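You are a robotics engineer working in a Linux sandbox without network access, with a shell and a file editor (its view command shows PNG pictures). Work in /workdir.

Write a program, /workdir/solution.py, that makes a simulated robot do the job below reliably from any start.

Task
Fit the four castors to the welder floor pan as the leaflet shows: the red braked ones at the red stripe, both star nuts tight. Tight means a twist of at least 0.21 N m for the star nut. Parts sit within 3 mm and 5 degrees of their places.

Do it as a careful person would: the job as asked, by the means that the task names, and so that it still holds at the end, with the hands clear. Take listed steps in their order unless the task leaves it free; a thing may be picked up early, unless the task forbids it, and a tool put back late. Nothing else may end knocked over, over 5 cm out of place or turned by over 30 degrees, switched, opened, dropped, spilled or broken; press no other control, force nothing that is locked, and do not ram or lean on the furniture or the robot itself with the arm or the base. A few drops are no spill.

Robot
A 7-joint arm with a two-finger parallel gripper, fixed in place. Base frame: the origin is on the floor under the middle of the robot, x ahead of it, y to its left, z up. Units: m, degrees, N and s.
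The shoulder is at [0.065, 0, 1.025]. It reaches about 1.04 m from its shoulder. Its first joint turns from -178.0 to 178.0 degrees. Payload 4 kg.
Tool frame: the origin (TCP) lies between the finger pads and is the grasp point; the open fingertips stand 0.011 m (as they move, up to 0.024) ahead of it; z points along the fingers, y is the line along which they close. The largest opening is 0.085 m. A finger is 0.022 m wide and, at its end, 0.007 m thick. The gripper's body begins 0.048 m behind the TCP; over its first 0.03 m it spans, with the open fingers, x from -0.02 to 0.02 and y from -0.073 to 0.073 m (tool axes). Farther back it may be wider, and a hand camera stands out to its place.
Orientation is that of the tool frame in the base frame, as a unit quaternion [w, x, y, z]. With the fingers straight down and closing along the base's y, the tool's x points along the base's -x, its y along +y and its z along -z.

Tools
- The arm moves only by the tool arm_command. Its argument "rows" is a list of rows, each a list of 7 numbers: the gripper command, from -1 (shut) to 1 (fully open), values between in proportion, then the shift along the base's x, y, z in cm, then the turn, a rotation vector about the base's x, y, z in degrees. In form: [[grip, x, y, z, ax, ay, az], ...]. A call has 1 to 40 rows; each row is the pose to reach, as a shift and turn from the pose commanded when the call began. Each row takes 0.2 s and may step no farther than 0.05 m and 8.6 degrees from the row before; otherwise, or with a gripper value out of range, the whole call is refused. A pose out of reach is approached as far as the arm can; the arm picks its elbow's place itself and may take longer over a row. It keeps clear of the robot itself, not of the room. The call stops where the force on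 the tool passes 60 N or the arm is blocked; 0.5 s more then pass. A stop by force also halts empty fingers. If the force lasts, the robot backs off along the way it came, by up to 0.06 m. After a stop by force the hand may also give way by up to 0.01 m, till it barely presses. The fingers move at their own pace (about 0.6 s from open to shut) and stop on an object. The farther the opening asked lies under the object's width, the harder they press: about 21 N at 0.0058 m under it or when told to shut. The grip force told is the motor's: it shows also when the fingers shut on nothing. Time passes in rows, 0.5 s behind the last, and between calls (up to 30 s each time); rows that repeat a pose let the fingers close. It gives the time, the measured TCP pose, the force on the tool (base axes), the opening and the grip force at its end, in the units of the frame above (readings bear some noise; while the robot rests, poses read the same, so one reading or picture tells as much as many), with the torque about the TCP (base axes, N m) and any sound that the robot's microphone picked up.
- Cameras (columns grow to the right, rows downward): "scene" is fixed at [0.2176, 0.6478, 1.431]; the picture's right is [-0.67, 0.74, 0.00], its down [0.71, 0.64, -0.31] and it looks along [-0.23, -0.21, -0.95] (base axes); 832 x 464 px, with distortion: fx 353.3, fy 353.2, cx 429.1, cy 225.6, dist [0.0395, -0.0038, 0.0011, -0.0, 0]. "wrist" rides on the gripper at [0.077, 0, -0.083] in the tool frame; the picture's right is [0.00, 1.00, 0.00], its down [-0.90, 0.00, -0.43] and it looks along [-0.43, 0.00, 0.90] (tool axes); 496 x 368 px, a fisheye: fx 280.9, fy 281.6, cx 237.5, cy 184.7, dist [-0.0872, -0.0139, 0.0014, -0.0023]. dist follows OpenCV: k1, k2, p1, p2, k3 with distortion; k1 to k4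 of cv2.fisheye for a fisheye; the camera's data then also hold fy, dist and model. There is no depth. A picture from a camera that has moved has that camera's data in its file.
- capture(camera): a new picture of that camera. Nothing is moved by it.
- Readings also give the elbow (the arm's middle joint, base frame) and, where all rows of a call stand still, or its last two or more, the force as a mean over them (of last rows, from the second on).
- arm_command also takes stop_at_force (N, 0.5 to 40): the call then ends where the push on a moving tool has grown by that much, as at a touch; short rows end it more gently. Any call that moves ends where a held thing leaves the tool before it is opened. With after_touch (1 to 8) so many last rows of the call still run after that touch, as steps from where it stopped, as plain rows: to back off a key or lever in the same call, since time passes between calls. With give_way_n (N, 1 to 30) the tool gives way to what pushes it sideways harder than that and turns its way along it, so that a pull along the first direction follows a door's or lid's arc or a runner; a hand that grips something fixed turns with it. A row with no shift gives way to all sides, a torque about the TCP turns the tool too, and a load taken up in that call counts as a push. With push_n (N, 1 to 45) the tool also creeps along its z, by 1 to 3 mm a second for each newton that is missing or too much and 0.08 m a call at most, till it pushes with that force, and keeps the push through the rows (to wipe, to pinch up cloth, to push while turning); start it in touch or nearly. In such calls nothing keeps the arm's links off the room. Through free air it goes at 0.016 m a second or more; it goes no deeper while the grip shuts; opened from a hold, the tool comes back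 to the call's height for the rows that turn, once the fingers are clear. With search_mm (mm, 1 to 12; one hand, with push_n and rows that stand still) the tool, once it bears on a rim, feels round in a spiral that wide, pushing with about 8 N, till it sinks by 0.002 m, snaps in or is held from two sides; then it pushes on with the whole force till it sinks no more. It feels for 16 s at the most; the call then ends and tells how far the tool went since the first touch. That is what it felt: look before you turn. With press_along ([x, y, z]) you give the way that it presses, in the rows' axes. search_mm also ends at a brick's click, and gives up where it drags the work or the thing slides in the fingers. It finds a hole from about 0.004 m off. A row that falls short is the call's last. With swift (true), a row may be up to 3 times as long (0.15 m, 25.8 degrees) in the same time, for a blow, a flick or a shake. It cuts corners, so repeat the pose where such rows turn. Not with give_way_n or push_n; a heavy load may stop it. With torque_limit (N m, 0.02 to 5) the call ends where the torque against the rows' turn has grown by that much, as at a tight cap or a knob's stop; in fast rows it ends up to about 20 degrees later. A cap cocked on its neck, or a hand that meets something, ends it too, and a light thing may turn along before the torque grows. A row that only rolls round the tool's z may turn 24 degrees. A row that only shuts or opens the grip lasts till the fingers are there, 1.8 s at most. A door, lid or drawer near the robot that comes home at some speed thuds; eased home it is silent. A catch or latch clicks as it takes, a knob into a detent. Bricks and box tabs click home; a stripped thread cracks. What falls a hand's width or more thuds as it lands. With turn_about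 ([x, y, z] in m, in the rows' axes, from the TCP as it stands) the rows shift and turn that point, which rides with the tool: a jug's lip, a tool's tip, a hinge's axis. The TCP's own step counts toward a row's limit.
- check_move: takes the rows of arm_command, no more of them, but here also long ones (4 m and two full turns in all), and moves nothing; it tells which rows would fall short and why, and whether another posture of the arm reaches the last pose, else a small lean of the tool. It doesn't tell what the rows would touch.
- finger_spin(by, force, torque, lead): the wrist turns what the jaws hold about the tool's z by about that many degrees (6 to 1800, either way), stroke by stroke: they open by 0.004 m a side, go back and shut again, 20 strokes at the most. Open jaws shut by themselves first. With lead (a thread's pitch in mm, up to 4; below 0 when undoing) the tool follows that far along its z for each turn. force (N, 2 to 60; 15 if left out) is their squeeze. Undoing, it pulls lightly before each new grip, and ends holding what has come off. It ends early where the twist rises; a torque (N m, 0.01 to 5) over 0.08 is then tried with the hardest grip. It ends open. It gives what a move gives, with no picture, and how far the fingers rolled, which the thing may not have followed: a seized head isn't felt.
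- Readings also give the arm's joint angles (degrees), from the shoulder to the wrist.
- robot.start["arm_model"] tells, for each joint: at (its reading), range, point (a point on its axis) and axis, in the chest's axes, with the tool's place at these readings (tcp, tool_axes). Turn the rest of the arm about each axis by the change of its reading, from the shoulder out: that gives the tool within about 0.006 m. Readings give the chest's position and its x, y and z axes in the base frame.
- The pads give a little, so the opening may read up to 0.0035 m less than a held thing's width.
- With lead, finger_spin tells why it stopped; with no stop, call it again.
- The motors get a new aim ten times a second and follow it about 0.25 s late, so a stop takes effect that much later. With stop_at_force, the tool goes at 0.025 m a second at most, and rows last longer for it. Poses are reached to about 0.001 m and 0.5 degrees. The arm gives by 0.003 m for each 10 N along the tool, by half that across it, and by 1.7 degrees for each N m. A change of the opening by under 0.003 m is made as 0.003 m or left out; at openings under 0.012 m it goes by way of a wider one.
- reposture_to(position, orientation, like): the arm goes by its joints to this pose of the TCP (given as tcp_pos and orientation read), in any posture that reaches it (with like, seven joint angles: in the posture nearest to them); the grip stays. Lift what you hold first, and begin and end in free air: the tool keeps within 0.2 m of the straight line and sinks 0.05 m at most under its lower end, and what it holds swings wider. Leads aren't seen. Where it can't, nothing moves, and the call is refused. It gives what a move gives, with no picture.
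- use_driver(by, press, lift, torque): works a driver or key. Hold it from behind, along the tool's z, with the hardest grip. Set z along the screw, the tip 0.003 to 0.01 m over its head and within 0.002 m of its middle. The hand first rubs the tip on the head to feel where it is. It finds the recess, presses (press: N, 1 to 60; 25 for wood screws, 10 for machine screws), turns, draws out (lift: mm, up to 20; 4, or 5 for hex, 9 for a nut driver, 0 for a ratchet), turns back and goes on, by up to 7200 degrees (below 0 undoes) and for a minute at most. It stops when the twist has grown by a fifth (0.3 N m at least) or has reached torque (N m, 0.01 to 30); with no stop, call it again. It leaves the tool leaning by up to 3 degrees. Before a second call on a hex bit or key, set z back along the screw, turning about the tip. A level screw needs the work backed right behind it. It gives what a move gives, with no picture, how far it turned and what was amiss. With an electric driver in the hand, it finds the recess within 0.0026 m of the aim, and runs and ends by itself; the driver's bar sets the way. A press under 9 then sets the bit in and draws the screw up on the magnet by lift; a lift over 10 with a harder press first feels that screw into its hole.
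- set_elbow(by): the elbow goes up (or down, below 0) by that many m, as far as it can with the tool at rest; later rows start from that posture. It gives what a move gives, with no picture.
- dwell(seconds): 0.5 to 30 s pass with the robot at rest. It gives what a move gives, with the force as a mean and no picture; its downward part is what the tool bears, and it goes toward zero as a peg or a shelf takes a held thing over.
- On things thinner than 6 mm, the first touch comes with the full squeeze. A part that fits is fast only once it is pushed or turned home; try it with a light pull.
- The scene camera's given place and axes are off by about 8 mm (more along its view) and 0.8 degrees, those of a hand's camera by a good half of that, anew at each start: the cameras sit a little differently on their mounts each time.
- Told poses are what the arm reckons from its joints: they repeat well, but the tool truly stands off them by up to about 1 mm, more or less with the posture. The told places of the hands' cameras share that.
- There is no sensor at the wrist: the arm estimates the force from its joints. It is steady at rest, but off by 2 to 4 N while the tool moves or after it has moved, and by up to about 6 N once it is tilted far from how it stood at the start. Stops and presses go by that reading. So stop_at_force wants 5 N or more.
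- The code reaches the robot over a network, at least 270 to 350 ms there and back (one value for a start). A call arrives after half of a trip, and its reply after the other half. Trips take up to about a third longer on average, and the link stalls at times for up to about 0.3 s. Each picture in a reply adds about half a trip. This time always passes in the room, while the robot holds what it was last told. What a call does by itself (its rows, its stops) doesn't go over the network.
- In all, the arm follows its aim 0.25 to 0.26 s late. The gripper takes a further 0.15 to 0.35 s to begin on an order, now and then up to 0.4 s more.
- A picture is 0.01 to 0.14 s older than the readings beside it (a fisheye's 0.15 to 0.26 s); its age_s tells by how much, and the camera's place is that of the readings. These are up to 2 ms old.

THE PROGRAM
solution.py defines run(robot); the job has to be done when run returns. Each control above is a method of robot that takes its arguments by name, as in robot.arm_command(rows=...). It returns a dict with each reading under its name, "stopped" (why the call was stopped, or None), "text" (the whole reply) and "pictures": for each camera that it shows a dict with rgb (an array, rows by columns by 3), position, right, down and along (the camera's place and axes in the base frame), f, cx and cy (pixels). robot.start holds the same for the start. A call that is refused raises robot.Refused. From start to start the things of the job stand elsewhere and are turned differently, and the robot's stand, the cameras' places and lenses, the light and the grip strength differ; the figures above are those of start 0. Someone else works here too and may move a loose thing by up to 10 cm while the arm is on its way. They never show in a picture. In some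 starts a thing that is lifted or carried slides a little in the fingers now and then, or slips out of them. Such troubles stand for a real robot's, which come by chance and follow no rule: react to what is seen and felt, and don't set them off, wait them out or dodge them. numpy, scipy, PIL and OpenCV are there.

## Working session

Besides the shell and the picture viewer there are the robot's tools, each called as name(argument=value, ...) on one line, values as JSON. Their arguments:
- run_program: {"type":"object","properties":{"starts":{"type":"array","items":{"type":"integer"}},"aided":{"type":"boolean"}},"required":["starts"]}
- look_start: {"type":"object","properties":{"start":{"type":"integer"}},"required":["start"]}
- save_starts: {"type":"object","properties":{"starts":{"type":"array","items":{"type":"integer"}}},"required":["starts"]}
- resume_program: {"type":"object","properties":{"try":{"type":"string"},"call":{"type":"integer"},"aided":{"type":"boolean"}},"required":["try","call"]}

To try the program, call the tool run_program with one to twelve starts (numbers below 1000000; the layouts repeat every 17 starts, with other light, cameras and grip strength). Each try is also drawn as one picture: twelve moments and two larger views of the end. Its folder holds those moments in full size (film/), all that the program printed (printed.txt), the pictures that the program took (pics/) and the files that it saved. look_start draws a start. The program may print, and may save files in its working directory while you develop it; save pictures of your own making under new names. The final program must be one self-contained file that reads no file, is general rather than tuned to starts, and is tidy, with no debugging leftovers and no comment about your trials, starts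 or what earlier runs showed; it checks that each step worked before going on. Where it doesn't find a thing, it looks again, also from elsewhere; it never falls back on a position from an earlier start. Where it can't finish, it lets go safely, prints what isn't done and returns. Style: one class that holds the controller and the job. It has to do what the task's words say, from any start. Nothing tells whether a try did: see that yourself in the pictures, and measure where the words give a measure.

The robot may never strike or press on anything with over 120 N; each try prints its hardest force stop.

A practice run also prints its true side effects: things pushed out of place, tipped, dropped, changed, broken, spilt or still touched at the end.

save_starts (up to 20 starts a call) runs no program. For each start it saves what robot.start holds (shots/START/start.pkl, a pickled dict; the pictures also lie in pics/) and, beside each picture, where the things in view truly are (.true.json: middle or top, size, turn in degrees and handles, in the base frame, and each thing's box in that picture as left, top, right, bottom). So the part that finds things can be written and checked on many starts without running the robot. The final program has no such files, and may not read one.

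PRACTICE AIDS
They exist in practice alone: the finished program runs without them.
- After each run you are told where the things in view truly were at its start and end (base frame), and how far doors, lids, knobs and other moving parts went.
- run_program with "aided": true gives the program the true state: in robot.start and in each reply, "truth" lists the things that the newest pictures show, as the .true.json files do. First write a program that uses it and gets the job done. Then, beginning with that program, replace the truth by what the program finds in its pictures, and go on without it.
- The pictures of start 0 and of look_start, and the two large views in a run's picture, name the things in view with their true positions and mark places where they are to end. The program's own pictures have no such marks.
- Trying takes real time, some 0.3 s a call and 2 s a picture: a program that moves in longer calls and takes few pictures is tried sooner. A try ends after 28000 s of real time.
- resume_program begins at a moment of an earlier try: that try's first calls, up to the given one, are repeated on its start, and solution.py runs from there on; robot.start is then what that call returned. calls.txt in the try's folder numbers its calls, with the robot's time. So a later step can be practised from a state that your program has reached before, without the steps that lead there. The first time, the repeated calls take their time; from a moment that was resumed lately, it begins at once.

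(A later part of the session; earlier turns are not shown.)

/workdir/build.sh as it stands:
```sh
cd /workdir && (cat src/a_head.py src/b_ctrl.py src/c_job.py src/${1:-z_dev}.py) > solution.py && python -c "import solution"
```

resume_program(try="047_start242", call=160)

```text
start 242: the program ran to its end; ended at 354 s after 7 calls; force stops 0; side effects: none; picture: runs/063_start242/film.png
truly, at the start (base frame, m): welder floor pan middle [0.409, 0.453, 0.756], turned -47.0 degrees; braked castor middle [0.545, 0.271, 0.732], turned -121.0 degrees; braked castor middle [0.257, 0.571, 0.732], turned -72.0 degrees; clamp bar middle [0.078, 0.581, 0.739], turned 122.0 degrees; wide washer middle [0.356, 0.292, 0.746], turned -50.0 degrees; plain castor middle [0.215, 0.648, 0.732], turned -47.0 degrees; plain castor middle [0.61, 0.385, 0.732], turned -54.0 degrees; clamp bar middle [0.531, 0.13, 0.739], turned 167.0 degrees; wide washer middle [0.393, 0.248, 0.746], turned -50.0 degrees; star nut middle [0.197, 0.514, 0.736], turned -93.0 degrees; star nut middle [0.416, 0.167, 0.736], turned -35.0 degrees; braked castor wheel middle [0.261, 0.558, 0.771], turned to -0.0 degrees (shut 0.0, open 360.0); braked castor fork middle [0.258, 0.566, 0.752], turned to 0.0 degrees (shut 0.0, open 360.0); braked castor pedal middle [0.267, 0.538, 0.742], turned to -0.0 degrees (shut 0.0, open 24.0); plain castor wheel middle [0.224, 0.637, 0.771], turned to -0.0 degrees (shut 0.0, open 360.0); brass outlet guide middle [0.052, 0.629, 0.746], turned 45.0 degrees
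truly, at the end (base frame, m): welder floor pan middle [0.401, 0.457, 0.756], turned -48.0 degrees; braked castor middle [0.292, 0.479, 0.752], turned -138.0 degrees; braked castor middle [0.395, 0.573, 0.757], turned 114.0 degrees; clamp bar middle [0.078, 0.581, 0.739], turned 122.0 degrees; wide washer middle [0.356, 0.292, 0.746], turned -50.0 degrees; plain castor middle [0.215, 0.648, 0.732], turned -47.0 degrees; plain castor middle [0.61, 0.385, 0.732], turned -54.0 degrees; clamp bar middle [0.531, 0.13, 0.739], turned 167.0 degrees; wide washer middle [0.393, 0.248, 0.746], turned -50.0 degrees; star nut middle [0.197, 0.514, 0.736], turned -93.0 degrees; star nut middle [0.416, 0.167, 0.736], turned -35.0 degrees; braked castor wheel middle [0.401, 0.578, 0.797], turned to 2.7 degrees (shut 0.0, open 360.0); braked castor fork middle [0.397, 0.574, 0.777], turned to -71.2 degrees (shut 0.0, open 360.0); braked castor pedal middle [0.419, 0.595, 0.771], turned to -0.0 degrees (shut 0.0, open 24.0); braked castor wheel middle [0.282, 0.469, 0.791], turned to -0.0 degrees (shut 0.0, open 360.0); braked castor fork middle [0.288, 0.476, 0.772], turned to 0.8 degrees (shut 0.0, open 360.0)
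truly, parts that move: braked castor wheel turns from 0 (shut) to 360 (open) degrees: -0 at the start, -12.9 to 11.6 on the way, 0 at the end; braked castor fork turns from 0 (shut) to 360 (open) degrees: 0 at the start, -2.7 to 13.4 on the way, -1.1 at the end; braked castor pedal turns from 0 (shut) to 24 (open) degrees: -0 at the start, -0 to -0 on the way, -0 at the end; plain castor wheel turns from 0 (shut) to 360 (open) degrees: -0 at the start, -0 to -0 on the way, -0 at the end; braked castor wheel turns from 0 (shut) to 360 (open) degrees: -0 at the start, -0 to -0 on the way, -0 at the end; braked castor wheel turns from 0 (shut) to 360 (open) degrees: -0 at the start, -0 to -0 on the way, -0 at the end; plain castor fork turns from 0 (shut) to 360 (open) degrees: 0 at the start, 0 to 0 on the way, 0 at the end; braked castor wheel turns from 0 (shut) to 360 (open) degrees: -0 at the start, -0 to -0 on the way, -0 at the end
343.5 [0.3938, 0.5708, 0.8658] 0.0192 [-0.6, -1.8, -2.1] None
345.0 [0.3938, 0.5708, 0.8658] 0.0192 [-0.6, -1.8, -2.2] None
347.5 [0.3945, 0.5727, 0.8404] 0.0192 [-2.0, -1.0, -0.6] stopped in row 8: the force on the tool changed by as much a
348.9 [0.3945, 0.5715, 0.8403] 0.0357 [-1.0, -0.8, -1.0] None
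349.9 [0.3945, 0.5715, 0.8402] 0.0357 [-0.9, -1.0, -0.9] None
352.0 [0.3943, 0.5711, 0.8955] 0.0357 [-0.8, -2.4, -0.9] None
353.3 [0.3942, 0.5711, 0.8952] 0.0435 [-0.7, -2.4, -0.8] None
```

```bash
cd /workdir; sh build.sh z_final; awk 'length>120' solution.py | cut -c1-100; tail -3 solution.py; python -m pyflakes solution.py 2>/dev/null; cp solution.py tmp/sol_064.py; rm -rf tmp/src_064; cp -r src tmp/src_064; diff tmp/sol_047.py solution.py | grep -c '^[<>]'
```

```text
def run(robot):
    CastorFitter(robot).work()
66
```

run_program(starts=[240,248,249,250,251,252,253,254,255,256,257,258])

```text
start 240: the program ran to its end; ended at 1373 s after 603 calls; force stops 0; side effects: none; picture: runs/064_start240/film.png
truly, at the start (base frame, m): welder floor pan middle [0.326, 0.466, 0.756], turned -44.0 degrees; braked castor middle [0.379, 0.226, 0.732], turned 32.0 degrees; braked castor middle [0.17, 0.584, 0.732], turned -47.0 degrees; clamp bar middle [0.095, 0.744, 0.739], turned 142.0 degrees; wide washer middle [0.171, 0.421, 0.746], turned -43.0 degrees; plain castor middle [0.371, 0.678, 0.732], turned 115.0 degrees; plain castor middle [0.617, 0.365, 0.732], turned -133.0 degrees; clamp bar middle [0.456, 0.576, 0.739], turned -137.0 degrees; wide washer middle [0.213, 0.381, 0.746], turned -43.0 degrees; star nut middle [0.067, 0.482, 0.736], turned -167.0 degrees; star nut middle [0.29, 0.295, 0.736], turned -157.0 degrees; braked castor wheel middle [0.391, 0.234, 0.771], turned to -0.0 degrees (shut 0.0, open 360.0); braked castor fork middle [0.383, 0.229, 0.752], turned to 0.0 degrees (shut 0.0, open 360.0); braked castor pedal middle [0.408, 0.245, 0.742], turned to -0.0 degrees (shut 0.0, open 24.0); plain castor wheel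 middle [0.607, 0.355, 0.771], turned to -0.0 degrees (shut 0.0, open 360.0)
truly, at the end (base frame, m): welder floor pan middle [0.325, 0.467, 0.756], turned -44.0 degrees; braked castor middle [0.307, 0.576, 0.752], turned 45.0 degrees; braked castor middle [0.215, 0.483, 0.752], turned -134.0 degrees; clamp bar middle [0.39, 0.404, 0.76], turned 136.0 degrees; plain castor middle [0.436, 0.451, 0.752], turned 46.0 degrees; plain castor middle [0.344, 0.357, 0.752], turned -134.0 degrees; clamp bar middle [0.261, 0.53, 0.76], turned 136.0 degrees; star nut middle [0.261, 0.53, 0.778], turned -170.0 degrees; star nut middle [0.389, 0.404, 0.778], turned -171.0 degrees; plain castor wheel middle [0.446, 0.461, 0.791], turned to -1.1 degrees (shut 0.0, open 360.0); plain castor wheel middle [0.334, 0.346, 0.791], turned to -1.7 degrees (shut 0.0, open 360.0); plain castor fork middle [0.439, 0.454, 0.772], turned to 0.7 degrees (shut 0.0, open 360.0); plain castor fork middle [0.34, 0.353, 0.772], turned to 0.6 degrees (shut 0.0, open 360.0); braked castor wheel middle [0.317, 0.587, 0.791], turned to 0.7 degrees (shut 0.0, open 360.0); braked castor wheel middle [0.205, 0.473, 0.791], turned to 0.5 degrees (shut 0.0, open 360.0); braked castor fork middle [0.311, 0.58, 0.772], turned to 0.9 degrees (shut 0.0, open 360.0)
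truly, parts that move: braked castor wheel turns from 0 (shut) to 360 (open) degrees: -0 at the start, -0.6 to 2.2 on the way, 0.7 at the end; braked castor fork turns from 0 (shut) to 360 (open) degrees: 0 at the start, -0.5 to 0.9 on the way, 0.9 at the end; braked castor pedal turns from 0 (shut) to 24 (open) degrees: -0 at the start, -0 to -0 on the way, -0 at the end; plain castor wheel turns from 0 (shut) to 360 (open) degrees: -0 at the start, -0.8 to 0.1 on the way, -0.8 at the end; plain castor fork turns from 0 (shut) to 360 (open) degrees: 0 at the start, 0 to 1 on the way, 0.7 at the end; braked castor wheel turns from 0 (shut) to 360 (open) degrees: -0 at the start, -0 to -0 on the way, -0 at the end; braked castor wheel turns from 0 (shut) to 360 (open) degrees: -0 at the start, -0 to -0 on the way, -0 at the end; braked castor pedal turns from 0 (shut) to 24 (open) degrees: -0 at the start, -0 to -0 on the way, -0 at the end
Done: all four castors are fitted and both nuts are tight.

start 248: the program ran to its end; ended at 1395 s after 604 calls; force stops 0; side effects: none; picture: runs/064_start248/film.png
truly, at the start (base frame, m): welder floor pan middle [0.4, 0.513, 0.756], turned -45.0 degrees; braked castor middle [0.45, 0.306, 0.732], turned 45.0 degrees; braked castor middle [0.135, 0.685, 0.732], turned -41.0 degrees; clamp bar middle [0.211, 0.586, 0.739], turned -73.0 degrees; wide washer middle [0.297, 0.323, 0.746], turned -42.0 degrees; plain castor middle [0.282, 0.78, 0.732], turned 105.0 degrees; plain castor middle [0.59, 0.417, 0.732], turned 145.0 degrees; clamp bar middle [0.477, 0.186, 0.739], turned 30.0 degrees; wide washer middle [0.34, 0.284, 0.746], turned -42.0 degrees; star nut middle [0.221, 0.331,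 0.736], turned -85.0 degrees; star nut middle [0.267, 0.381, 0.736], turned 89.0 degrees; braked castor wheel middle [0.146, 0.676, 0.771], turned to -0.0 degrees (shut 0.0, open 360.0); brass outlet guide middle [0.052, 0.7, 0.746], turned 45.0 degrees; braked castor fork middle [0.139, 0.682, 0.752], turned to 0.0 degrees (shut 0.0, open 360.0); braked castor pedal middle [0.161, 0.662, 0.742], turned to -0.0 degrees (shut 0.0, open 24.0); grooved feed roll middle [-0.007, 0.735, 0.736], turned -45.0 degrees
truly, at the end (base frame, m): welder floor pan middle [0.399, 0.513, 0.756], turned -45.0 degrees; braked castor middle [0.383, 0.624, 0.752], turned 45.0 degrees; braked castor middle [0.289, 0.531, 0.752], turned -135.0 degrees; clamp bar middle [0.463, 0.45, 0.76], turned -45.0 degrees; plain castor middle [0.51, 0.496, 0.752], turned 45.0 degrees; plain castor middle [0.416, 0.403, 0.752], turned -135.0 degrees; clamp bar middle [0.336, 0.578, 0.76], turned 135.0 degrees; star nut middle [0.463, 0.449, 0.778], turned -77.0 degrees; star nut middle [0.336, 0.577, 0.778], turned -36.0 degrees; plain castor wheel middle [0.519, 0.506, 0.791], turned to 0.1 degrees (shut 0.0, open 360.0); plain castor wheel middle [0.406, 0.394, 0.791], turned to -0.8 degrees (shut 0.0, open 360.0); plain castor fork middle [0.513, 0.5, 0.772], turned to 1.3 degrees (shut 0.0, open 360.0); plain castor fork middle [0.412, 0.4, 0.772], turned to -0.0 degrees (shut 0.0, open 360.0); braked castor wheel middle [0.279, 0.521, 0.791], turned to -0.7 degrees (shut 0.0, open 360.0); braked castor wheel middle [0.393, 0.634, 0.791], turned to -0.4 degrees (shut 0.0, open 360.0); braked castor fork middle [0.386, 0.627, 0.772], turned to 1.2 degrees (shut 0.0, open 360.0)
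truly, parts that move: braked castor wheel turns from 0 (shut) to 360 (open) degrees: -0 at the start, -0.7 to -0 on the way, -0.7 at the end; braked castor fork turns from 0 (shut) to 360 (open) degrees: 0 at the start, -1 to 1.5 on the way, 1.2 at the end; braked castor pedal turns from 0 (shut) to 24 (open) degrees: -0 at the start, -0 to -0 on the way, -0 at the end; plain castor wheel turns from 0 (shut) to 360 (open) degrees: -0 at the start, -0.5 to 0.1 on the way, -0.5 at the end; plain castor fork turns from 0 (shut) to 360 (open) degrees: 0 at the start, 0 to 0.7 on the way, 0.1 at the end; braked castor wheel turns from 0 (shut) to 360 (open) degrees: -0.1 at the start, -0.1 to -0.1 on the way, -0.1 at the end; braked castor wheel turns from 0 (shut) to 360 (open) degrees: -0 at the start, -0 to -0 on the way, -0 at the end; braked castor wheel turns from 0 (shut) to 360 (open) degrees: -0.1 at the start, -0.1 to -0.1 on the way, -0.1 at the end
Done: all four castors are fitted and both nuts are tight.

start 249: the program ran to its end; ended at 1426 s after 617 calls; force stops 0; side effects: none; picture: runs/064_start249/film.png
truly, at the start (base frame, m): welder floor pan middle [0.353, 0.523, 0.756], turned -144.0 degrees; braked castor middle [0.504, 0.402, 0.732], turned 16.0 degrees; braked castor middle [0.099, 0.597, 0.732], turned -177.0 degrees; clamp bar middle [0.088, 0.446, 0.739], turned 50.0 degrees; wide washer middle [0.225, 0.358, 0.746], turned -44.0 degrees; plain castor middle [0.239, 0.739, 0.732], turned 178.0 degrees; plain castor middle [0.573, 0.507, 0.732], turned 24.0 degrees; clamp bar middle [0.566, 0.271, 0.739], turned 156.0 degrees; wide washer middle [0.267, 0.318, 0.746], turned -44.0 degrees; star nut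 middle [0.138, 0.381, 0.736], turned 165.0 degrees; star nut middle [0.431, 0.303, 0.736], turned 100.0 degrees; braked castor wheel middle [0.517, 0.406, 0.771], turned to -0.0 degrees (shut 0.0, open 360.0); braked castor fork middle [0.508, 0.403, 0.752], turned to 0.0 degrees (shut 0.0, open 360.0); washer rest middle [0.246, 0.338, 0.737], turned -44.0 degrees; braked castor pedal middle [0.537, 0.412, 0.742], turned to -0.0 degrees (shut 0.0, open 24.0)
truly, at the end (base frame, m): welder floor pan middle [0.354, 0.523, 0.756], turned -144.0 degrees; braked castor middle [0.388, 0.629, 0.752], turned 126.0 degrees; braked castor middle [0.465, 0.523, 0.752], turned -54.0 degrees; clamp bar middle [0.281, 0.471, 0.76], turned 37.0 degrees; plain castor middle [0.319, 0.417, 0.752], turned -54.0 degrees; plain castor middle [0.242, 0.524, 0.752], turned 126.0 degrees; clamp bar middle [0.427, 0.576, 0.76], turned -144.0 degrees; star nut middle [0.426, 0.576, 0.778], turned 118.0 degrees; star nut middle [0.281, 0.471, 0.778], turned 83.0 degrees; braked castor wheel middle [0.473, 0.511, 0.791], turned to -0.1 degrees (shut 0.0, open 360.0); braked castor wheel middle [0.379, 0.641, 0.791], turned to -0.8 degrees (shut 0.0, open 360.0); braked castor fork middle [0.467, 0.519, 0.772], turned to -1.1 degrees (shut 0.0, open 360.0); braked castor fork middle [0.385, 0.633, 0.772], turned to -0.1 degrees (shut 0.0, open 360.0); braked castor pedal middle [0.484, 0.495, 0.762], turned to -0.0 degrees (shut 0.0, open 24.0); braked castor pedal middle [0.368, 0.657, 0.762], turned to -0.0 degrees (shut 0.0, open 24.0); plain castor wheel middle [0.327, 0.406, 0.791], turned to 0.6 degrees (shut 0.0, open 360.0)
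truly, parts that move: braked castor wheel turns from 0 (shut) to 360 (open) degrees: -0 at the start, -0.1 to 0.2 on the way, 0.2 at the end; braked castor fork turns from 0 (shut) to 360 (open) degrees: 0 at the start, -1 to 0 on the way, -0.7 at the end; braked castor pedal turns from 0 (shut) to 24 (open) degrees: -0 at the start, -0 to -0 on the way, -0 at the end; braked castor wheel turns from 0 (shut) to 360 (open) degrees: -0 at the start, -0 to -0 on the way, -0 at the end; plain castor wheel turns from 0 (shut) to 360 (open) degrees: -0 at the start, -0.3 to 22.3 on the way, 0.6 at the end; braked castor wheel turns from 0 (shut) to 360 (open) degrees: -0 at the start, -0 to -0 on the way, -0 at the end; plain castor fork turns from 0 (shut) to 360 (open) degrees: 0 at the start, -1.4 to 0.5 on the way, -1.4 at the end; plain castor wheel turns from 0 (shut) to 360 (open) degrees: -0 at the start, -0 to -0 on the way, -0 at the end
Done: all four castors are fitted and both nuts are tight.

start 250: the program ran to its end; ended at 1288 s after 561 calls; force stops 0; side effects: none; picture: runs/064_start250/film.png
truly, at the start (base frame, m): welder floor pan middle [0.379, 0.41, 0.756], turned -39.0 degrees; braked castor middle [0.438, 0.185, 0.732], turned 179.0 degrees; braked castor middle [0.118, 0.446, 0.732], turned -50.0 degrees; clamp bar middle [0.042, 0.509, 0.739], turned -8.0 degrees; wide washer middle [0.191, 0.364, 0.746], turned -35.0 degrees; plain castor middle [0.145, 0.585, 0.732], turned -106.0 degrees; plain castor middle [0.582, 0.306, 0.732], turned 6.0 degrees; clamp bar middle [0.452, 0.062, 0.739], turned -91.0 degrees; wide washer middle [0.239, 0.33, 0.746], turned -35.0 degrees; star nut middle [0.107,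 0.347, 0.736], turned -130.0 degrees; star nut middle [0.312, 0.211, 0.736], turned -161.0 degrees; braked castor wheel middle [0.424, 0.185, 0.771], turned to -0.0 degrees (shut 0.0, open 360.0); braked castor fork middle [0.433, 0.185, 0.752], turned to 0.0 degrees (shut 0.0, open 360.0); braked castor pedal middle [0.403, 0.186, 0.742], turned to -0.0 degrees (shut 0.0, open 24.0); plain castor wheel middle [0.596, 0.308, 0.771], turned to -0.0 degrees (shut 0.0, open 360.0); washer rest middle [0.215, 0.347, 0.737], turned -35.0 degrees
truly, at the end (base frame, m): welder floor pan middle [0.379, 0.41, 0.756], turned -39.0 degrees; braked castor middle [0.268, 0.416, 0.752], turned -129.0 degrees; braked castor middle [0.35, 0.518, 0.752], turned 51.0 degrees; clamp bar middle [0.309, 0.467, 0.76], turned -38.0 degrees; plain castor middle [0.408, 0.303, 0.752], turned -129.0 degrees; plain castor middle [0.49, 0.405, 0.752], turned 51.0 degrees; clamp bar middle [0.449, 0.354, 0.76], turned -38.0 degrees; star nut middle [0.449, 0.354, 0.778], turned 134.0 degrees; star nut middle [0.309, 0.467, 0.778], turned -171.0 degrees; plain castor wheel middle [0.399, 0.292, 0.791], turned to -0.8 degrees (shut 0.0, open 360.0); plain castor wheel middle [0.499, 0.416, 0.791], turned to -1.0 degrees (shut 0.0, open 360.0); plain castor fork middle [0.404, 0.299, 0.772], turned to -0.8 degrees (shut 0.0, open 360.0); plain castor fork middle [0.493, 0.409, 0.772], turned to -0.0 degrees (shut 0.0, open 360.0); braked castor wheel middle [0.259, 0.405, 0.791], turned to -0.3 degrees (shut 0.0, open 360.0); braked castor wheel middle [0.359, 0.529, 0.791], turned to -1.3 degrees (shut 0.0, open 360.0); braked castor fork middle [0.265, 0.412, 0.772], turned to 0.2 degrees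 (shut 0.0, open 360.0)
truly, parts that move: braked castor wheel turns from 0 (shut) to 360 (open) degrees: -0 at the start, -0.6 to 0.1 on the way, -0.3 at the end; braked castor fork turns from 0 (shut) to 360 (open) degrees: 0 at the start, 0 to 0.8 on the way, 0.2 at the end; braked castor pedal turns from 0 (shut) to 24 (open) degrees: -0 at the start, -0 to -0 on the way, -0 at the end; plain castor wheel turns from 0 (shut) to 360 (open) degrees: -0 at the start, -0.1 to -0 on the way, 0 at the end; braked castor wheel turns from 0 (shut) to 360 (open) degrees: -0 at the start, -0 to -0 on the way, -0 at the end; braked castor wheel turns from 0 (shut) to 360 (open) degrees: -0 at the start, -0 to -0 on the way, -0 at the end; plain castor fork turns from 0 (shut) to 360 (open) degrees: 0 at the start, -0.9 to 0.2 on the way, -0.8 at the end; braked castor pedal turns from 0 (shut) to 24 (open) degrees: -0 at the start, -0 to -0 on the way, -0 at the end
Done: all four castors are fitted and both nuts are tight.

start 251: the program ran to its end; ended at 1456 s after 634 calls; force stops 0; side effects: none; picture: runs/064_start251/film.png
truly, at the start (base frame, m): welder floor pan middle [0.399, 0.557, 0.756], turned -48.0 degrees; braked castor middle [0.519, 0.277, 0.732], turned -17.0 degrees; braked castor middle [0.188, 0.602, 0.732], turned 142.0 degrees; clamp bar middle [0.083, 0.63, 0.739], turned -155.0 degrees; wide washer middle [0.236, 0.427, 0.746], turned -37.0 degrees; plain castor middle [0.234, 0.717, 0.732], turned -23.0 degrees; plain castor middle [0.669, 0.506, 0.732], turned -23.0 degrees; clamp bar middle [0.429, 0.19, 0.739], turned 81.0 degrees; wide washer middle [0.282, 0.392, 0.746], turned -37.0 degrees; star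 nut middle [0.158, 0.49, 0.736], turned -52.0 degrees; star nut middle [0.426, 0.344, 0.736], turned -155.0 degrees; washer rest middle [0.259, 0.409, 0.737], turned -37.0 degrees; braked castor wheel middle [0.532, 0.273, 0.771], turned to -0.0 degrees (shut 0.0, open 360.0); braked castor wheel middle [0.177, 0.611, 0.771], turned to -0.0 degrees (shut 0.0, open 360.0); braked castor fork middle [0.523, 0.276, 0.752], turned to 0.0 degrees (shut 0.0, open 360.0); braked castor fork middle [0.184, 0.605, 0.752], turned to 0.0 degrees (shut 0.0, open 360.0)
truly, at the end (base frame, m): welder floor pan middle [0.398, 0.56, 0.756], turned -49.0 degrees; braked castor middle [0.389, 0.671, 0.752], turned 41.0 degrees; braked castor middle [0.289, 0.586, 0.752], turned -139.0 degrees; clamp bar middle [0.457, 0.492, 0.76], turned 132.0 degrees; plain castor middle [0.406, 0.45, 0.752], turned -139.0 degrees; plain castor middle [0.506, 0.535, 0.752], turned 41.0 degrees; clamp bar middle [0.339, 0.628, 0.76], turned -49.0 degrees; star nut middle [0.339, 0.629, 0.778], turned -50.0 degrees; star nut middle [0.456, 0.492, 0.778], turned -155.0 degrees; braked castor wheel middle [0.278, 0.577, 0.791], turned to -0.5 degrees (shut 0.0, open 360.0); braked castor fork middle [0.285, 0.583, 0.772], turned to -1.2 degrees (shut 0.0, open 360.0); braked castor wheel middle [0.4, 0.68, 0.791], turned to -2.1 degrees (shut 0.0, open 360.0); braked castor pedal middle [0.263, 0.564, 0.762], turned to -0.0 degrees (shut 0.0, open 24.0); braked castor fork middle [0.393, 0.674, 0.772], turned to -1.1 degrees (shut 0.0, open 360.0); braked castor pedal middle [0.415, 0.693, 0.762], turned to -0.0 degrees (shut 0.0, open 24.0); plain castor wheel middle [0.395, 0.441, 0.791], turned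 to -32.6 degrees (shut 0.0, open 360.0)
truly, parts that move: braked castor wheel turns from 0 (shut) to 360 (open) degrees: -0 at the start, -0 to -0 on the way, -0 at the end; braked castor wheel turns from 0 (shut) to 360 (open) degrees: -0 at the start, -0 to -0 on the way, -0 at the end; braked castor fork turns from 0 (shut) to 360 (open) degrees: 0 at the start, 0 to 0 on the way, 0 at the end; braked castor fork turns from 0 (shut) to 360 (open) degrees: 0 at the start, 0 to 0 on the way, 0 at the end; braked castor wheel turns from 0 (shut) to 360 (open) degrees: -0 at the start, -1.9 to 0.5 on the way, -0.2 at the end; plain castor wheel turns from 0 (shut) to 360 (open) degrees: -0 at the start, -32.6 to 23.1 on the way, -32.6 at the end; braked castor fork turns from 0 (shut) to 360 (open) degrees: 0 at the start, -1.3 to 0.7 on the way, -1.2 at the end; plain castor fork turns from 0 (shut) to 360 (open) degrees: 0 at the start, -2.4 to 0.1 on the way, -2.4 at the end
Done: all four castors are fitted and both nuts are tight.

start 252: the program ran to its end; ended at 1453 s after 669 calls; force stops 0; side effects: none; picture: runs/064_start252/film.png
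truly, at the start (base frame, m): welder floor pan middle [0.318, 0.459, 0.756], turned 47.0 degrees; braked castor middle [0.381, 0.278, 0.732], turned -49.0 degrees; braked castor middle [0.099, 0.533, 0.732], turned -77.0 degrees; clamp bar middle [0.175, 0.702, 0.739], turned 59.0 degrees; wide washer middle [0.203, 0.317, 0.746], turned -49.0 degrees; plain castor middle [0.176, 0.59, 0.732], turned 29.0 degrees; plain castor middle [0.498, 0.203, 0.732], turned 21.0 degrees; clamp bar middle [0.507, 0.338, 0.739], turned 140.0 degrees; wide washer middle [0.241, 0.273, 0.746], turned -49.0 degrees; star nut middle [0.131, 0.391, 0.736], turned 145.0 degrees; star nut middle [0.303, 0.23, 0.736], turned 77.0 degrees; braked castor wheel middle [0.39, 0.267, 0.771], turned to -0.0 degrees (shut 0.0, open 360.0); braked castor fork middle [0.384, 0.274, 0.752], turned to 0.0 degrees (shut 0.0, open 360.0); plain castor wheel middle [0.511, 0.208, 0.771], turned to -0.0 degrees (shut 0.0, open 360.0); washer rest middle [0.222, 0.295, 0.737], turned -49.0 degrees; plain castor fork middle [0.502, 0.205, 0.752], turned to 0.0 degrees (shut 0.0, open 360.0)
truly, at the end (base frame, m): welder floor pan middle [0.317, 0.458, 0.756], turned 47.0 degrees; braked castor middle [0.208, 0.437, 0.752], turned 137.0 degrees; braked castor middle [0.304, 0.348, 0.752], turned -43.0 degrees; clamp bar middle [0.379, 0.524, 0.76], turned 48.0 degrees; plain castor middle [0.427, 0.479, 0.752], turned -43.0 degrees; plain castor middle [0.33, 0.569, 0.752], turned 137.0 degrees; clamp bar middle [0.256, 0.393, 0.76], turned -133.0 degrees; star nut middle [0.378, 0.524, 0.778], turned 68.0 degrees; star nut middle [0.256, 0.392, 0.778], turned 39.0 degrees; plain castor wheel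 middle [0.437, 0.47, 0.791], turned to -1.2 degrees (shut 0.0, open 360.0); plain castor wheel middle [0.32, 0.578, 0.791], turned to 0.1 degrees (shut 0.0, open 360.0); plain castor fork middle [0.43, 0.476, 0.772], turned to 0.1 degrees (shut 0.0, open 360.0); plain castor fork middle [0.327, 0.572, 0.772], turned to 0.2 degrees (shut 0.0, open 360.0); braked castor wheel middle [0.315, 0.339, 0.791], turned to -19.2 degrees (shut 0.0, open 360.0); braked castor wheel middle [0.198, 0.447, 0.791], turned to 0.2 degrees (shut 0.0, open 360.0); braked castor fork middle [0.308, 0.345, 0.772], turned to 5.1 degrees (shut 0.0, open 360.0)
truly, parts that move: braked castor wheel turns from 0 (shut) to 360 (open) degrees: -0 at the start, -19.2 to 0.1 on the way, -19.2 at the end; braked castor fork turns from 0 (shut) to 360 (open) degrees: 0 at the start, -0.3 to 18.3 on the way, 5.1 at the end; plain castor wheel turns from 0 (shut) to 360 (open) degrees: -0 at the start, -0.9 to 0.2 on the way, 0.2 at the end; plain castor fork turns from 0 (shut) to 360 (open) degrees: 0 at the start, -0.6 to 0.5 on the way, 0.5 at the end; braked castor wheel turns from 0 (shut) to 360 (open) degrees: -0 at the start, -0 to -0 on the way, -0 at the end; braked castor wheel turns from 0 (shut) to 360 (open) degrees: -0 at the start, -0 to -0 on the way, 0 at the end; braked castor pedal turns from 0 (shut) to 24 (open) degrees: -0 at the start, -0 to -0 on the way, -0 at the end; braked castor wheel turns from 0 (shut) to 360 (open) degrees: -18.1 at the start, -18.1 to -18.1 on the way, -18.1 at the end
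Setback after 88 s: the arm did not get through (stopped in row 6: the held thing left the tool; the commanded pose is now the measured one)
Setback after 442 s: the clamp bar could not be lifted (stopped in row 4: the held thing left the tool; the commanded pose is now the measured one)
Done: all four castors are fitted and both nuts are tight.

start 253: the program ran to its end; ended at 1590 s after 700 calls; force stops 0; side effects: none; picture: runs/064_start253/film.png
truly, at the start (base frame, m): welder floor pan middle [0.354, 0.534, 0.756], turned -46.0 degrees; braked castor middle [0.489, 0.307, 0.732], turned 21.0 degrees; braked castor middle [0.206, 0.771, 0.732], turned 153.0 degrees; clamp bar middle [0.103, 0.621, 0.739], turned -80.0 degrees; wide washer middle [0.243, 0.403, 0.746], turned -62.0 degrees; plain castor middle [0.29, 0.814, 0.732], turned 140.0 degrees; plain castor middle [0.535, 0.416, 0.732], turned -168.0 degrees; clamp bar middle [0.456, 0.233, 0.739], turned 41.0 degrees; wide washer middle [0.27, 0.352, 0.746], turned -62.0 degrees; star nut middle [0.101, 0.501, 0.736], turned -123.0 degrees; star nut middle [0.363, 0.282, 0.736], turned -27.0 degrees; braked castor wheel middle [0.502, 0.312, 0.771], turned to -0.0 degrees (shut 0.0, open 360.0); braked castor fork middle [0.494, 0.309, 0.752], turned to 0.0 degrees (shut 0.0, open 360.0); plain castor wheel middle [0.521, 0.413, 0.771], turned to -0.0 degrees (shut 0.0, open 360.0); washer rest middle [0.257, 0.378, 0.737], turned -62.0 degrees; braked castor pedal middle [0.521, 0.319, 0.742], turned to -0.0 degrees (shut 0.0, open 24.0)
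truly, at the end (base frame, m): welder floor pan middle [0.354, 0.534, 0.756], turned -46.0 degrees; braked castor middle [0.339, 0.645, 0.752], turned 44.0 degrees; braked castor middle [0.244, 0.554, 0.752], turned -137.0 degrees; clamp bar middle [0.292, 0.599, 0.76], turned -46.0 degrees; plain castor middle [0.464, 0.515, 0.752], turned 44.0 degrees; plain castor middle [0.369, 0.424, 0.752], turned -136.0 degrees; clamp bar middle [0.416, 0.47, 0.76], turned 134.0 degrees; star nut middle [0.416, 0.469, 0.778], turned -130.0 degrees; star nut middle [0.292, 0.599, 0.778], turned -17.0 degrees; plain castor wheel middle [0.474, 0.525, 0.791], turned to -87.2 degrees (shut 0.0, open 360.0); plain castor wheel middle [0.359, 0.415, 0.791], turned to -1.4 degrees (shut 0.0, open 360.0); plain castor fork middle [0.468, 0.519, 0.772], turned to 0.4 degrees (shut 0.0, open 360.0); plain castor fork middle [0.365, 0.421, 0.772], turned to 0.2 degrees (shut 0.0, open 360.0); braked castor wheel middle [0.234, 0.544, 0.791], turned to 31.1 degrees (shut 0.0, open 360.0); braked castor wheel middle [0.35, 0.655, 0.791], turned to -1.8 degrees (shut 0.0, open 360.0); braked castor fork middle [0.343, 0.649, 0.772], turned to -0.4 degrees (shut 0.0, open 360.0)
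truly, parts that move: braked castor wheel turns from 0 (shut) to 360 (open) degrees: -0 at the start, -7.9 to 44.9 on the way, 31.1 at the end; braked castor fork turns from 0 (shut) to 360 (open) degrees: 0 at the start, -1.5 to 5 on the way, -0.4 at the end; plain castor wheel turns from 0 (shut) to 360 (open) degrees: -0 at the start, -0.8 to 18.7 on the way, -0.7 at the end; braked castor pedal turns from 0 (shut) to 24 (open) degrees: -0 at the start, -0 to 7.7 on the way, -0 at the end; plain castor fork turns from 0 (shut) to 360 (open) degrees: 0 at the start, -0.5 to 0.3 on the way, -0.5 at the end; braked castor wheel turns from 0 (shut) to 360 (open) degrees: -7.9 at the start, -7.9 to -7.9 on the way, -7.9 at the end; braked castor fork turns from 0 (shut) to 360 (open) degrees: 5 at the start, 5 to 5 on the way, 5 at the end; braked castor wheel turns from 0 (shut) to 360 (open) degrees: -0.5 at the start, -0.8 to -0.5 on the way, -0.8 at the end
Setback after 158 s: the arm did not get through (stopped in row 17: the held thing left the tool; the commanded pose is now the measured one)
Done: all four castors are fitted and both nuts are tight.

start 254: the program ran to its end; ended at 1467 s after 650 calls; force stops 0; side effects: none; picture: runs/064_start254/film.png
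truly, at the start (base frame, m): welder floor pan middle [0.404, 0.449, 0.756], turned 43.0 degrees; braked castor middle [0.432, 0.25, 0.732], turned 164.0 degrees; braked castor middle [0.215, 0.597, 0.732], turned -118.0 degrees; clamp bar middle [0.053, 0.538, 0.739], turned 64.0 degrees; wide washer middle [0.168, 0.411, 0.746], turned -31.0 degrees; plain castor middle [0.257, 0.732, 0.732], turned -131.0 degrees; plain castor middle [0.609, 0.363, 0.732], turned -164.0 degrees; clamp bar middle [0.497, 0.164, 0.739], turned -75.0 degrees; wide washer middle [0.218, 0.382, 0.746], turned -31.0 degrees; star nut middle [0.082, 0.419, 0.736], turned 68.0 degrees; star nut middle [0.285, 0.169, 0.736], turned -149.0 degrees; braked castor wheel middle [0.418, 0.253, 0.771], turned to -0.0 degrees (shut 0.0, open 360.0); braked castor fork middle [0.427, 0.251, 0.752], turned to 0.0 degrees (shut 0.0, open 360.0); braked castor pedal middle [0.399, 0.259, 0.742], turned to -0.0 degrees (shut 0.0, open 24.0); washer rest middle [0.193, 0.397, 0.737], turned -31.0 degrees; plain castor wheel middle [0.596, 0.359, 0.771], turned to -0.0 degrees (shut 0.0, open 360.0)
truly, at the end (base frame, m): welder floor pan middle [0.404, 0.449, 0.756], turned 43.0 degrees; braked castor middle [0.294, 0.435, 0.752], turned 133.0 degrees; braked castor middle [0.384, 0.339, 0.752], turned -47.0 degrees; clamp bar middle [0.339, 0.388, 0.76], turned 44.0 degrees; plain castor middle [0.424, 0.559, 0.752], turned 134.0 degrees; plain castor middle [0.514, 0.463, 0.752], turned -47.0 degrees; clamp bar middle [0.469, 0.511, 0.76], turned -135.0 degrees; star nut middle [0.339, 0.387, 0.778], turned 5.0 degrees; star nut middle [0.469, 0.511, 0.778], turned -77.0 degrees; plain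 castor wheel middle [0.415, 0.569, 0.791], turned to -0.7 degrees (shut 0.0, open 360.0); plain castor wheel middle [0.524, 0.453, 0.791], turned to -0.2 degrees (shut 0.0, open 360.0); plain castor fork middle [0.421, 0.562, 0.772], turned to 0.3 degrees (shut 0.0, open 360.0); plain castor fork middle [0.518, 0.459, 0.772], turned to 0.5 degrees (shut 0.0, open 360.0); castor base leaflet middle [0.547, 0.686, 0.863], turned -44.0 degrees; braked castor wheel middle [0.284, 0.445, 0.791], turned to -0.3 degrees (shut 0.0, open 360.0); braked castor wheel middle [0.393, 0.329, 0.791], turned to -10.2 degrees (shut 0.0, open 360.0)
truly, parts that move: braked castor wheel turns from 0 (shut) to 360 (open) degrees: -0 at the start, -9.8 to -0 on the way, -9.8 at the end; braked castor fork turns from 0 (shut) to 360 (open) degrees: 0 at the start, -2.6 to 17.2 on the way, -0.3 at the end; braked castor pedal turns from 0 (shut) to 24 (open) degrees: -0 at the start, -0 to -0 on the way, -0 at the end; plain castor wheel turns from 0 (shut) to 360 (open) degrees: -0 at the start, -0.8 to 0.1 on the way, 0.1 at the end; braked castor wheel turns from 0 (shut) to 360 (open) degrees: -0 at the start, -0 to -0 on the way, -0 at the end; braked castor wheel turns from 0 (shut) to 360 (open) degrees: -0 at the start, -0 to -0 on the way, -0 at the end; plain castor fork turns from 0 (shut) to 360 (open) degrees: 0 at the start, 0 to 0.4 on the way, 0.1 at the end; braked castor wheel turns from 0 (shut) to 360 (open) degrees: -8.5 at the start, -8.5 to -8.5 on the way, -8.5 at the end
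Setback after 90 s: the arm did not get through (stopped in row 7: the held thing left the tool; the commanded pose is now the measured one)
Done: all four castors are fitted and both nuts are tight.

start 255: the program ran to its end; ended at 1476 s after 667 calls; force stops 0; side effects: none; picture: runs/064_start255/film.png
truly, at the start (base frame, m): welder floor pan middle [0.388, 0.551, 0.756], turned -45.0 degrees; braked castor middle [0.461, 0.359, 0.732], turned 81.0 degrees; braked castor middle [0.162, 0.685, 0.732], turned 103.0 degrees; clamp bar middle [0.06, 0.649, 0.739], turned 19.0 degrees; wide washer middle [0.267, 0.418, 0.746], turned -42.0 degrees; plain castor middle [0.255, 0.704, 0.732], turned -146.0 degrees; plain castor middle [0.578, 0.386, 0.732], turned -19.0 degrees; clamp bar middle [0.382, 0.256, 0.739], turned -171.0 degrees; wide washer middle [0.311, 0.38, 0.746], turned -42.0 degrees; star nut middle [0.12, 0.563, 0.736], turned 61.0 degrees; star nut middle [0.271, 0.324, 0.736], turned -121.0 degrees; braked castor wheel middle [0.159, 0.699, 0.771], turned to -0.0 degrees (shut 0.0, open 360.0); brass outlet guide middle [0.017, 0.735, 0.746], turned 45.0 degrees; braked castor fork middle [0.161, 0.69, 0.752], turned to 0.0 degrees (shut 0.0, open 360.0); braked castor pedal middle [0.154, 0.719, 0.742], turned to -0.0 degrees (shut 0.0, open 24.0); washer rest middle [0.289, 0.399, 0.737], turned -42.0 degrees
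truly, at the end (base frame, m): welder floor pan middle [0.388, 0.551, 0.756], turned -46.0 degrees; braked castor middle [0.372, 0.661, 0.752], turned 44.0 degrees; braked castor middle [0.278, 0.569, 0.752], turned -135.0 degrees; clamp bar middle [0.452, 0.487, 0.76], turned -45.0 degrees; plain castor middle [0.404, 0.441, 0.752], turned -135.0 degrees; plain castor middle [0.498, 0.533, 0.752], turned 45.0 degrees; clamp bar middle [0.325, 0.615, 0.76], turned 135.0 degrees; star nut middle [0.451, 0.487, 0.778], turned 72.0 degrees; star nut middle [0.325, 0.615, 0.778], turned -92.0 degrees; plain castor wheel middle [0.394, 0.431, 0.791], turned to -0.5 degrees (shut 0.0, open 360.0); plain castor wheel middle [0.508, 0.543, 0.791], turned to 0.8 degrees (shut 0.0, open 360.0); plain castor fork middle [0.401, 0.437, 0.772], turned to 0.2 degrees (shut 0.0, open 360.0); plain castor fork middle [0.502, 0.536, 0.772], turned to 0.7 degrees (shut 0.0, open 360.0); braked castor wheel middle [0.382, 0.671, 0.791], turned to -0.9 degrees (shut 0.0, open 360.0); braked castor wheel middle [0.268, 0.559, 0.791], turned to -63.3 degrees (shut 0.0, open 360.0); braked castor fork middle [0.376, 0.665, 0.772], turned to -0.0 degrees (shut 0.0, open 360.0)
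truly, parts that move: braked castor wheel turns from 0 (shut) to 360 (open) degrees: -0 at the start, -63.5 to 19.5 on the way, -0.9 at the end; braked castor fork turns from 0 (shut) to 360 (open) degrees: 0 at the start, -0.4 to 0.6 on the way, -0 at the end; braked castor pedal turns from 0 (shut) to 24 (open) degrees: -0 at the start, -0 to -0 on the way, -0 at the end; plain castor wheel turns from 0 (shut) to 360 (open) degrees: -0 at the start, -0.5 to 1.6 on the way, -0.5 at the end; plain castor fork turns from 0 (shut) to 360 (open) degrees: 0 at the start, -0.8 to 0.7 on the way, 0.2 at the end; braked castor fork turns from 0 (shut) to 360 (open) degrees: -0 at the start, -0 to -0 on the way, -0 at the end; braked castor fork turns from 0 (shut) to 360 (open) degrees: -0.4 at the start, -0.4 to -0.3 on the way, -0.3 at the end; braked castor fork turns from 0 (shut) to 360 (open) degrees: -0 at the start, -0 to -0 on the way, -0 at the end
Setback after 375 s: the clamp bar could not be lifted (stopped in row 4: the held thing left the tool; the commanded pose is now the measured one)
Setback after 501 s: the arm did not get through (stopped in row 5: the held thing left the tool; the commanded pose is now the measured one)
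Done: all four castors are fitted and both nuts are tight.

start 256: the program ran to its end; ended at 2216 s after 817 calls; force stops 0; side effects: none; picture: runs/064_start256/film.png
truly, at the start (base frame, m): welder floor pan middle [0.311, 0.513, 0.756], turned -49.0 degrees; braked castor middle [0.438, 0.366, 0.732], turned -150.0 degrees; braked castor middle [0.068, 0.612, 0.732], turned -106.0 degrees; clamp bar middle [0.169, 0.707, 0.739], turned 52.0 degrees; wide washer middle [0.179, 0.387, 0.746], turned -36.0 degrees; plain castor middle [0.242, 0.741, 0.732], turned -124.0 degrees; plain castor middle [0.514, 0.407, 0.732], turned 20.0 degrees; clamp bar middle [0.441, 0.194, 0.739], turned 179.0 degrees; wide washer middle [0.225, 0.353, 0.746], turned -36.0 degrees; star nut middle [0.083, 0.443, 0.736], turned 51.0 degrees; star nut middle [0.388, 0.28, 0.736], turned -24.0 degrees; braked castor wheel middle [0.426, 0.359, 0.771], turned to -0.0 degrees (shut 0.0, open 360.0); braked castor pedal middle [0.408, 0.349, 0.742], turned to -0.0 degrees (shut 0.0, open 24.0); braked castor fork middle [0.434, 0.363, 0.752], turned to 0.0 degrees (shut 0.0, open 360.0); washer rest middle [0.202, 0.37, 0.737], turned -36.0 degrees; plain castor wheel middle [0.528, 0.412, 0.771], turned to -0.0 degrees (shut 0.0, open 360.0)
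truly, at the end (base frame, m): welder floor pan middle [0.311, 0.513, 0.756], turned -49.0 degrees; braked castor middle [0.203, 0.537, 0.752], turned -139.0 degrees; braked castor middle [0.301, 0.623, 0.752], turned 41.0 degrees; clamp bar middle [0.167, 0.706, 0.739], turned 56.0 degrees; wide washer middle [0.179, 0.387, 0.746], turned -36.0 degrees; plain castor middle [0.218, 0.739, 0.754], turned -104.0 degrees; plain castor middle [0.42, 0.489, 0.752], turned 41.0 degrees; clamp bar middle [0.441, 0.194, 0.739], turned 179.0 degrees; wide washer middle [0.225, 0.353, 0.746], turned -36.0 degrees; star nut middle [0.083, 0.443, 0.736], turned 51.0 degrees; star nut middle [0.388, 0.28, 0.736], turned -24.0 degrees; washer rest middle [0.202, 0.37, 0.737], turned -36.0 degrees; braked castor wheel middle [0.192, 0.528, 0.791], turned to -0.1 degrees (shut 0.0, open 360.0); braked castor fork middle [0.199, 0.534, 0.772], turned to 0.5 degrees (shut 0.0, open 360.0); plain castor fork middle [0.424, 0.492, 0.772], turned to -0.4 degrees (shut 0.0, open 360.0); plain castor wheel middle [0.431, 0.498, 0.791], turned to 0.2 degrees (shut 0.0, open 360.0)
truly, parts that move: braked castor wheel turns from 0 (shut) to 360 (open) degrees: -0 at the start, -0.1 to 16.9 on the way, -0.1 at the end; braked castor pedal turns from 0 (shut) to 24 (open) degrees: -0 at the start, -0 to -0 on the way, -0 at the end; braked castor fork turns from 0 (shut) to 360 (open) degrees: 0 at the start, -0.5 to 19.8 on the way, 0.5 at the end; plain castor wheel turns from 0 (shut) to 360 (open) degrees: -0 at the start, -12.3 to 0.2 on the way, 0.2 at the end; plain castor fork turns from 0 (shut) to 360 (open) degrees: 0 at the start, -0.5 to 24.6 on the way, -0.4 at the end; braked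 castor wheel turns from 0 (shut) to 360 (open) degrees: -0 at the start, -0 to -0 on the way, -0 at the end; braked castor wheel turns from 0 (shut) to 360 (open) degrees: -0 at the start, -0 to -0 on the way, -0 at the end; braked castor wheel turns from 0 (shut) to 360 (open) degrees: 0 at the start, 0 to 0 on the way, 0 at the end
Setback after 146 s: the arm did not get through (stopped in row 13: the held thing left the tool; the commanded pose is now the measured one)
Setback after 330 s: the arm did not get through (stopped in row 8: the held thing left the tool; the commanded pose is now the measured one)
Setback after 551 s: the arm did not get through (stopped in row 5: the held thing left the tool; the commanded pose is now the measured one)
Setback after 703 s: the plain castor cannot be reached
Setback after 864 s: the plain castor cannot be reached
Setback after 954 s: the plain castor cannot be reached
Setback after 1121 s: the plain castor cannot be reached
Setback after 1277 s: no plain castor was found
Setback after 1380 s: the plain castor cannot be reached
Setback after 1568 s: no plain castor was found
Setback after 1738 s: the plain castor cannot be reached
Setback after 1891 s: the plain castor cannot be reached
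Setback after 2034 s: no plain castor was found
Setback after 2213 s: the fingers missed the plain castor
Not done: fit a plain castor, fit a clamp bar, fit a clamp bar, fit a washer, fit a washer, fit a star nut, fit a star nut, tighten a star nut, tighten a star nut

start 257: the program ran to its end; ended at 1520 s after 679 calls; force stops 0; side effects: none; picture: runs/064_start257/film.png
truly, at the start (base frame, m): welder floor pan middle [0.326, 0.466, 0.756], turned -44.0 degrees; braked castor middle [0.379, 0.226, 0.732], turned 32.0 degrees; braked castor middle [0.17, 0.584, 0.732], turned -47.0 degrees; clamp bar middle [0.095, 0.744, 0.739], turned 142.0 degrees; wide washer middle [0.171, 0.421, 0.746], turned -43.0 degrees; plain castor middle [0.371, 0.678, 0.732], turned 115.0 degrees; plain castor middle [0.617, 0.365, 0.732], turned -133.0 degrees; clamp bar middle [0.456, 0.576, 0.739], turned -137.0 degrees; wide washer middle [0.213, 0.381, 0.746], turned -43.0 degrees; star nut middle [0.067, 0.482, 0.736], turned -167.0 degrees; star nut middle [0.29, 0.295, 0.736], turned -157.0 degrees; braked castor wheel middle [0.391, 0.234, 0.771], turned to -0.0 degrees (shut 0.0, open 360.0); braked castor fork middle [0.383, 0.229, 0.752], turned to 0.0 degrees (shut 0.0, open 360.0); braked castor pedal middle [0.408, 0.245, 0.742], turned to -0.0 degrees (shut 0.0, open 24.0); plain castor wheel middle [0.607, 0.355, 0.771], turned to -0.0 degrees (shut 0.0, open 360.0); plain castor fork middle [0.613, 0.361, 0.752], turned to 0.0 degrees (shut 0.0, open 360.0)
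truly, at the end (base frame, m): welder floor pan middle [0.327, 0.466, 0.756], turned -44.0 degrees; braked castor middle [0.309, 0.576, 0.752], turned 45.0 degrees; braked castor middle [0.216, 0.482, 0.752], turned -134.0 degrees; clamp bar middle [0.39, 0.403, 0.76], turned 136.0 degrees; plain castor middle [0.437, 0.451, 0.752], turned 46.0 degrees; plain castor middle [0.345, 0.356, 0.752], turned -134.0 degrees; clamp bar middle [0.262, 0.53, 0.76], turned 136.0 degrees; star nut middle [0.262, 0.529, 0.778], turned -156.0 degrees; star nut middle [0.391, 0.403, 0.778], turned -151.0 degrees; plain castor wheel middle [0.335, 0.347, 0.791], turned to -11.5 degrees (shut 0.0, open 360.0); plain castor wheel middle [0.447, 0.46, 0.791], turned to -1.0 degrees (shut 0.0, open 360.0); plain castor fork middle [0.341, 0.353, 0.772], turned to -0.7 degrees (shut 0.0, open 360.0); plain castor fork middle [0.441, 0.454, 0.772], turned to -1.4 degrees (shut 0.0, open 360.0); braked castor wheel middle [0.207, 0.472, 0.791], turned to -0.3 degrees (shut 0.0, open 360.0); braked castor wheel middle [0.319, 0.586, 0.791], turned to -0.4 degrees (shut 0.0, open 360.0); braked castor fork middle [0.213, 0.479, 0.772], turned to 1.2 degrees (shut 0.0, open 360.0)
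truly, parts that move: braked castor wheel turns from 0 (shut) to 360 (open) degrees: -0 at the start, -0.5 to -0 on the way, -0.3 at the end; braked castor fork turns from 0 (shut) to 360 (open) degrees: 0 at the start, -0.9 to 1.2 on the way, 1.2 at the end; braked castor pedal turns from 0 (shut) to 24 (open) degrees: -0 at the start, -0 to -0 on the way, -0 at the end; plain castor wheel turns from 0 (shut) to 360 (open) degrees: -0 at the start, -11.5 to 13.1 on the way, -11.5 at the end; plain castor fork turns from 0 (shut) to 360 (open) degrees: 0 at the start, -9.8 to 0.6 on the way, -0.6 at the end; braked castor wheel turns from 0 (shut) to 360 (open) degrees: -0 at the start, -0 to -0 on the way, -0 at the end; braked castor wheel turns from 0 (shut) to 360 (open) degrees: -0 at the start, -0 to -0 on the way, -0 at the end; braked castor pedal turns from 0 (shut) to 24 (open) degrees: -0 at the start, -0 to -0 on the way, -0 at the end
Setback after 211 s: the plain castor left the fingers
Setback after 1100 s: the star nut is not where it was
Done: all four castors are fitted and both nuts are tight.

start 258: the program ran to its end; ended at 2228 s after 996 calls; force stops 0; side effects: none; picture: runs/064_start258/film.png
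truly, at the start (base frame, m): welder floor pan middle [0.5, 0.562, 0.756], turned -71.0 degrees; braked castor middle [0.59, 0.35, 0.732], turned 117.0 degrees; braked castor middle [0.259, 0.683, 0.732], turned -141.0 degrees; clamp bar middle [0.167, 0.596, 0.739], turned 7.0 degrees; wide washer middle [0.276, 0.502, 0.746], turned -42.0 degrees; plain castor middle [0.339, 0.76, 0.732], turned 167.0 degrees; plain castor middle [0.66, 0.253, 0.732], turned 76.0 degrees; clamp bar middle [0.547, 0.211, 0.739], turned 27.0 degrees; wide washer middle [0.319, 0.463, 0.746], turned -42.0 degrees; star nut middle [0.37, 0.406, 0.736], turned -44.0 degrees; star nut middle [0.391, 0.307, 0.736], turned -101.0 degrees; braked castor wheel middle [0.584, 0.363, 0.771], turned to -0.0 degrees (shut 0.0, open 360.0); braked castor fork middle [0.588, 0.355, 0.752], turned to 0.0 degrees (shut 0.0, open 360.0); braked castor pedal middle [0.574, 0.381, 0.742], turned to -0.0 degrees (shut 0.0, open 24.0); plain castor wheel middle [0.663, 0.267, 0.771], turned to -0.0 degrees (shut 0.0, open 360.0); plain castor fork middle [0.661, 0.258, 0.752], turned to 0.0 degrees (shut 0.0, open 360.0)
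truly, at the end (base frame, m): welder floor pan middle [0.494, 0.562, 0.756], turned -69.0 degrees; braked castor middle [0.524, 0.67, 0.752], turned 21.0 degrees; braked castor middle [0.401, 0.623, 0.752], turned -159.0 degrees; clamp bar middle [0.463, 0.646, 0.76], turned -69.0 degrees; plain castor middle [0.588, 0.501, 0.752], turned 21.0 degrees; plain castor middle [0.464, 0.455, 0.752], turned -159.0 degrees; clamp bar middle [0.526, 0.479, 0.76], turned 112.0 degrees; star nut middle [0.462, 0.646, 0.778], turned -59.0 degrees; star nut middle [0.526, 0.478, 0.778], turned -117.0 degrees; braked castor wheel middle [0.388, 0.618, 0.791], turned to -0.4 degrees (shut 0.0, open 360.0); braked castor fork middle [0.396, 0.621, 0.772], turned to 0.8 degrees (shut 0.0, open 360.0); braked castor wheel middle [0.537, 0.675, 0.791], turned to 2.1 degrees (shut 0.0, open 360.0); braked castor fork middle [0.528, 0.671, 0.772], turned to 1.8 degrees (shut 0.0, open 360.0); braked castor pedal middle [0.369, 0.61, 0.762], turned to -0.0 degrees (shut 0.0, open 24.0); plain castor wheel middle [0.452, 0.45, 0.791], turned to -1.5 degrees (shut 0.0, open 360.0); plain castor fork middle [0.46, 0.453, 0.772], turned to 1.1 degrees (shut 0.0, open 360.0)
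truly, parts that move: braked castor wheel turns from 0 (shut) to 360 (open) degrees: -0 at the start, -1.5 to 18.3 on the way, 0.3 at the end; braked castor fork turns from 0 (shut) to 360 (open) degrees: 0 at the start, -0.8 to 2 on the way, 0.9 at the end; braked castor pedal turns from 0 (shut) to 24 (open) degrees: -0 at the start, -0 to -0 on the way, -0 at the end; plain castor wheel turns from 0 (shut) to 360 (open) degrees: -0 at the start, -1.5 to 22.5 on the way, -1.5 at the end; plain castor fork turns from 0 (shut) to 360 (open) degrees: 0 at the start, -0.1 to 1.2 on the way, 1.1 at the end; braked castor wheel turns from 0 (shut) to 360 (open) degrees: -0 at the start, -0 to -0 on the way, -0 at the end; braked castor wheel turns from 0 (shut) to 360 (open) degrees: -0 at the start, -0 to -0 on the way, -0 at the end; braked castor pedal turns from 0 (shut) to 24 (open) degrees: -0 at the start, -0 to -0 on the way, -0 at the end
Setback after 281 s: the braked castor does not sit in its place
Setback after 745 s: the clamp bar does not sit in its place
Setback after 1003 s: the clamp bar does not sit in its place
Setback after 1422 s: the fingers missed the star nut
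Done: all four castors are fitted and both nuts are tight.
```

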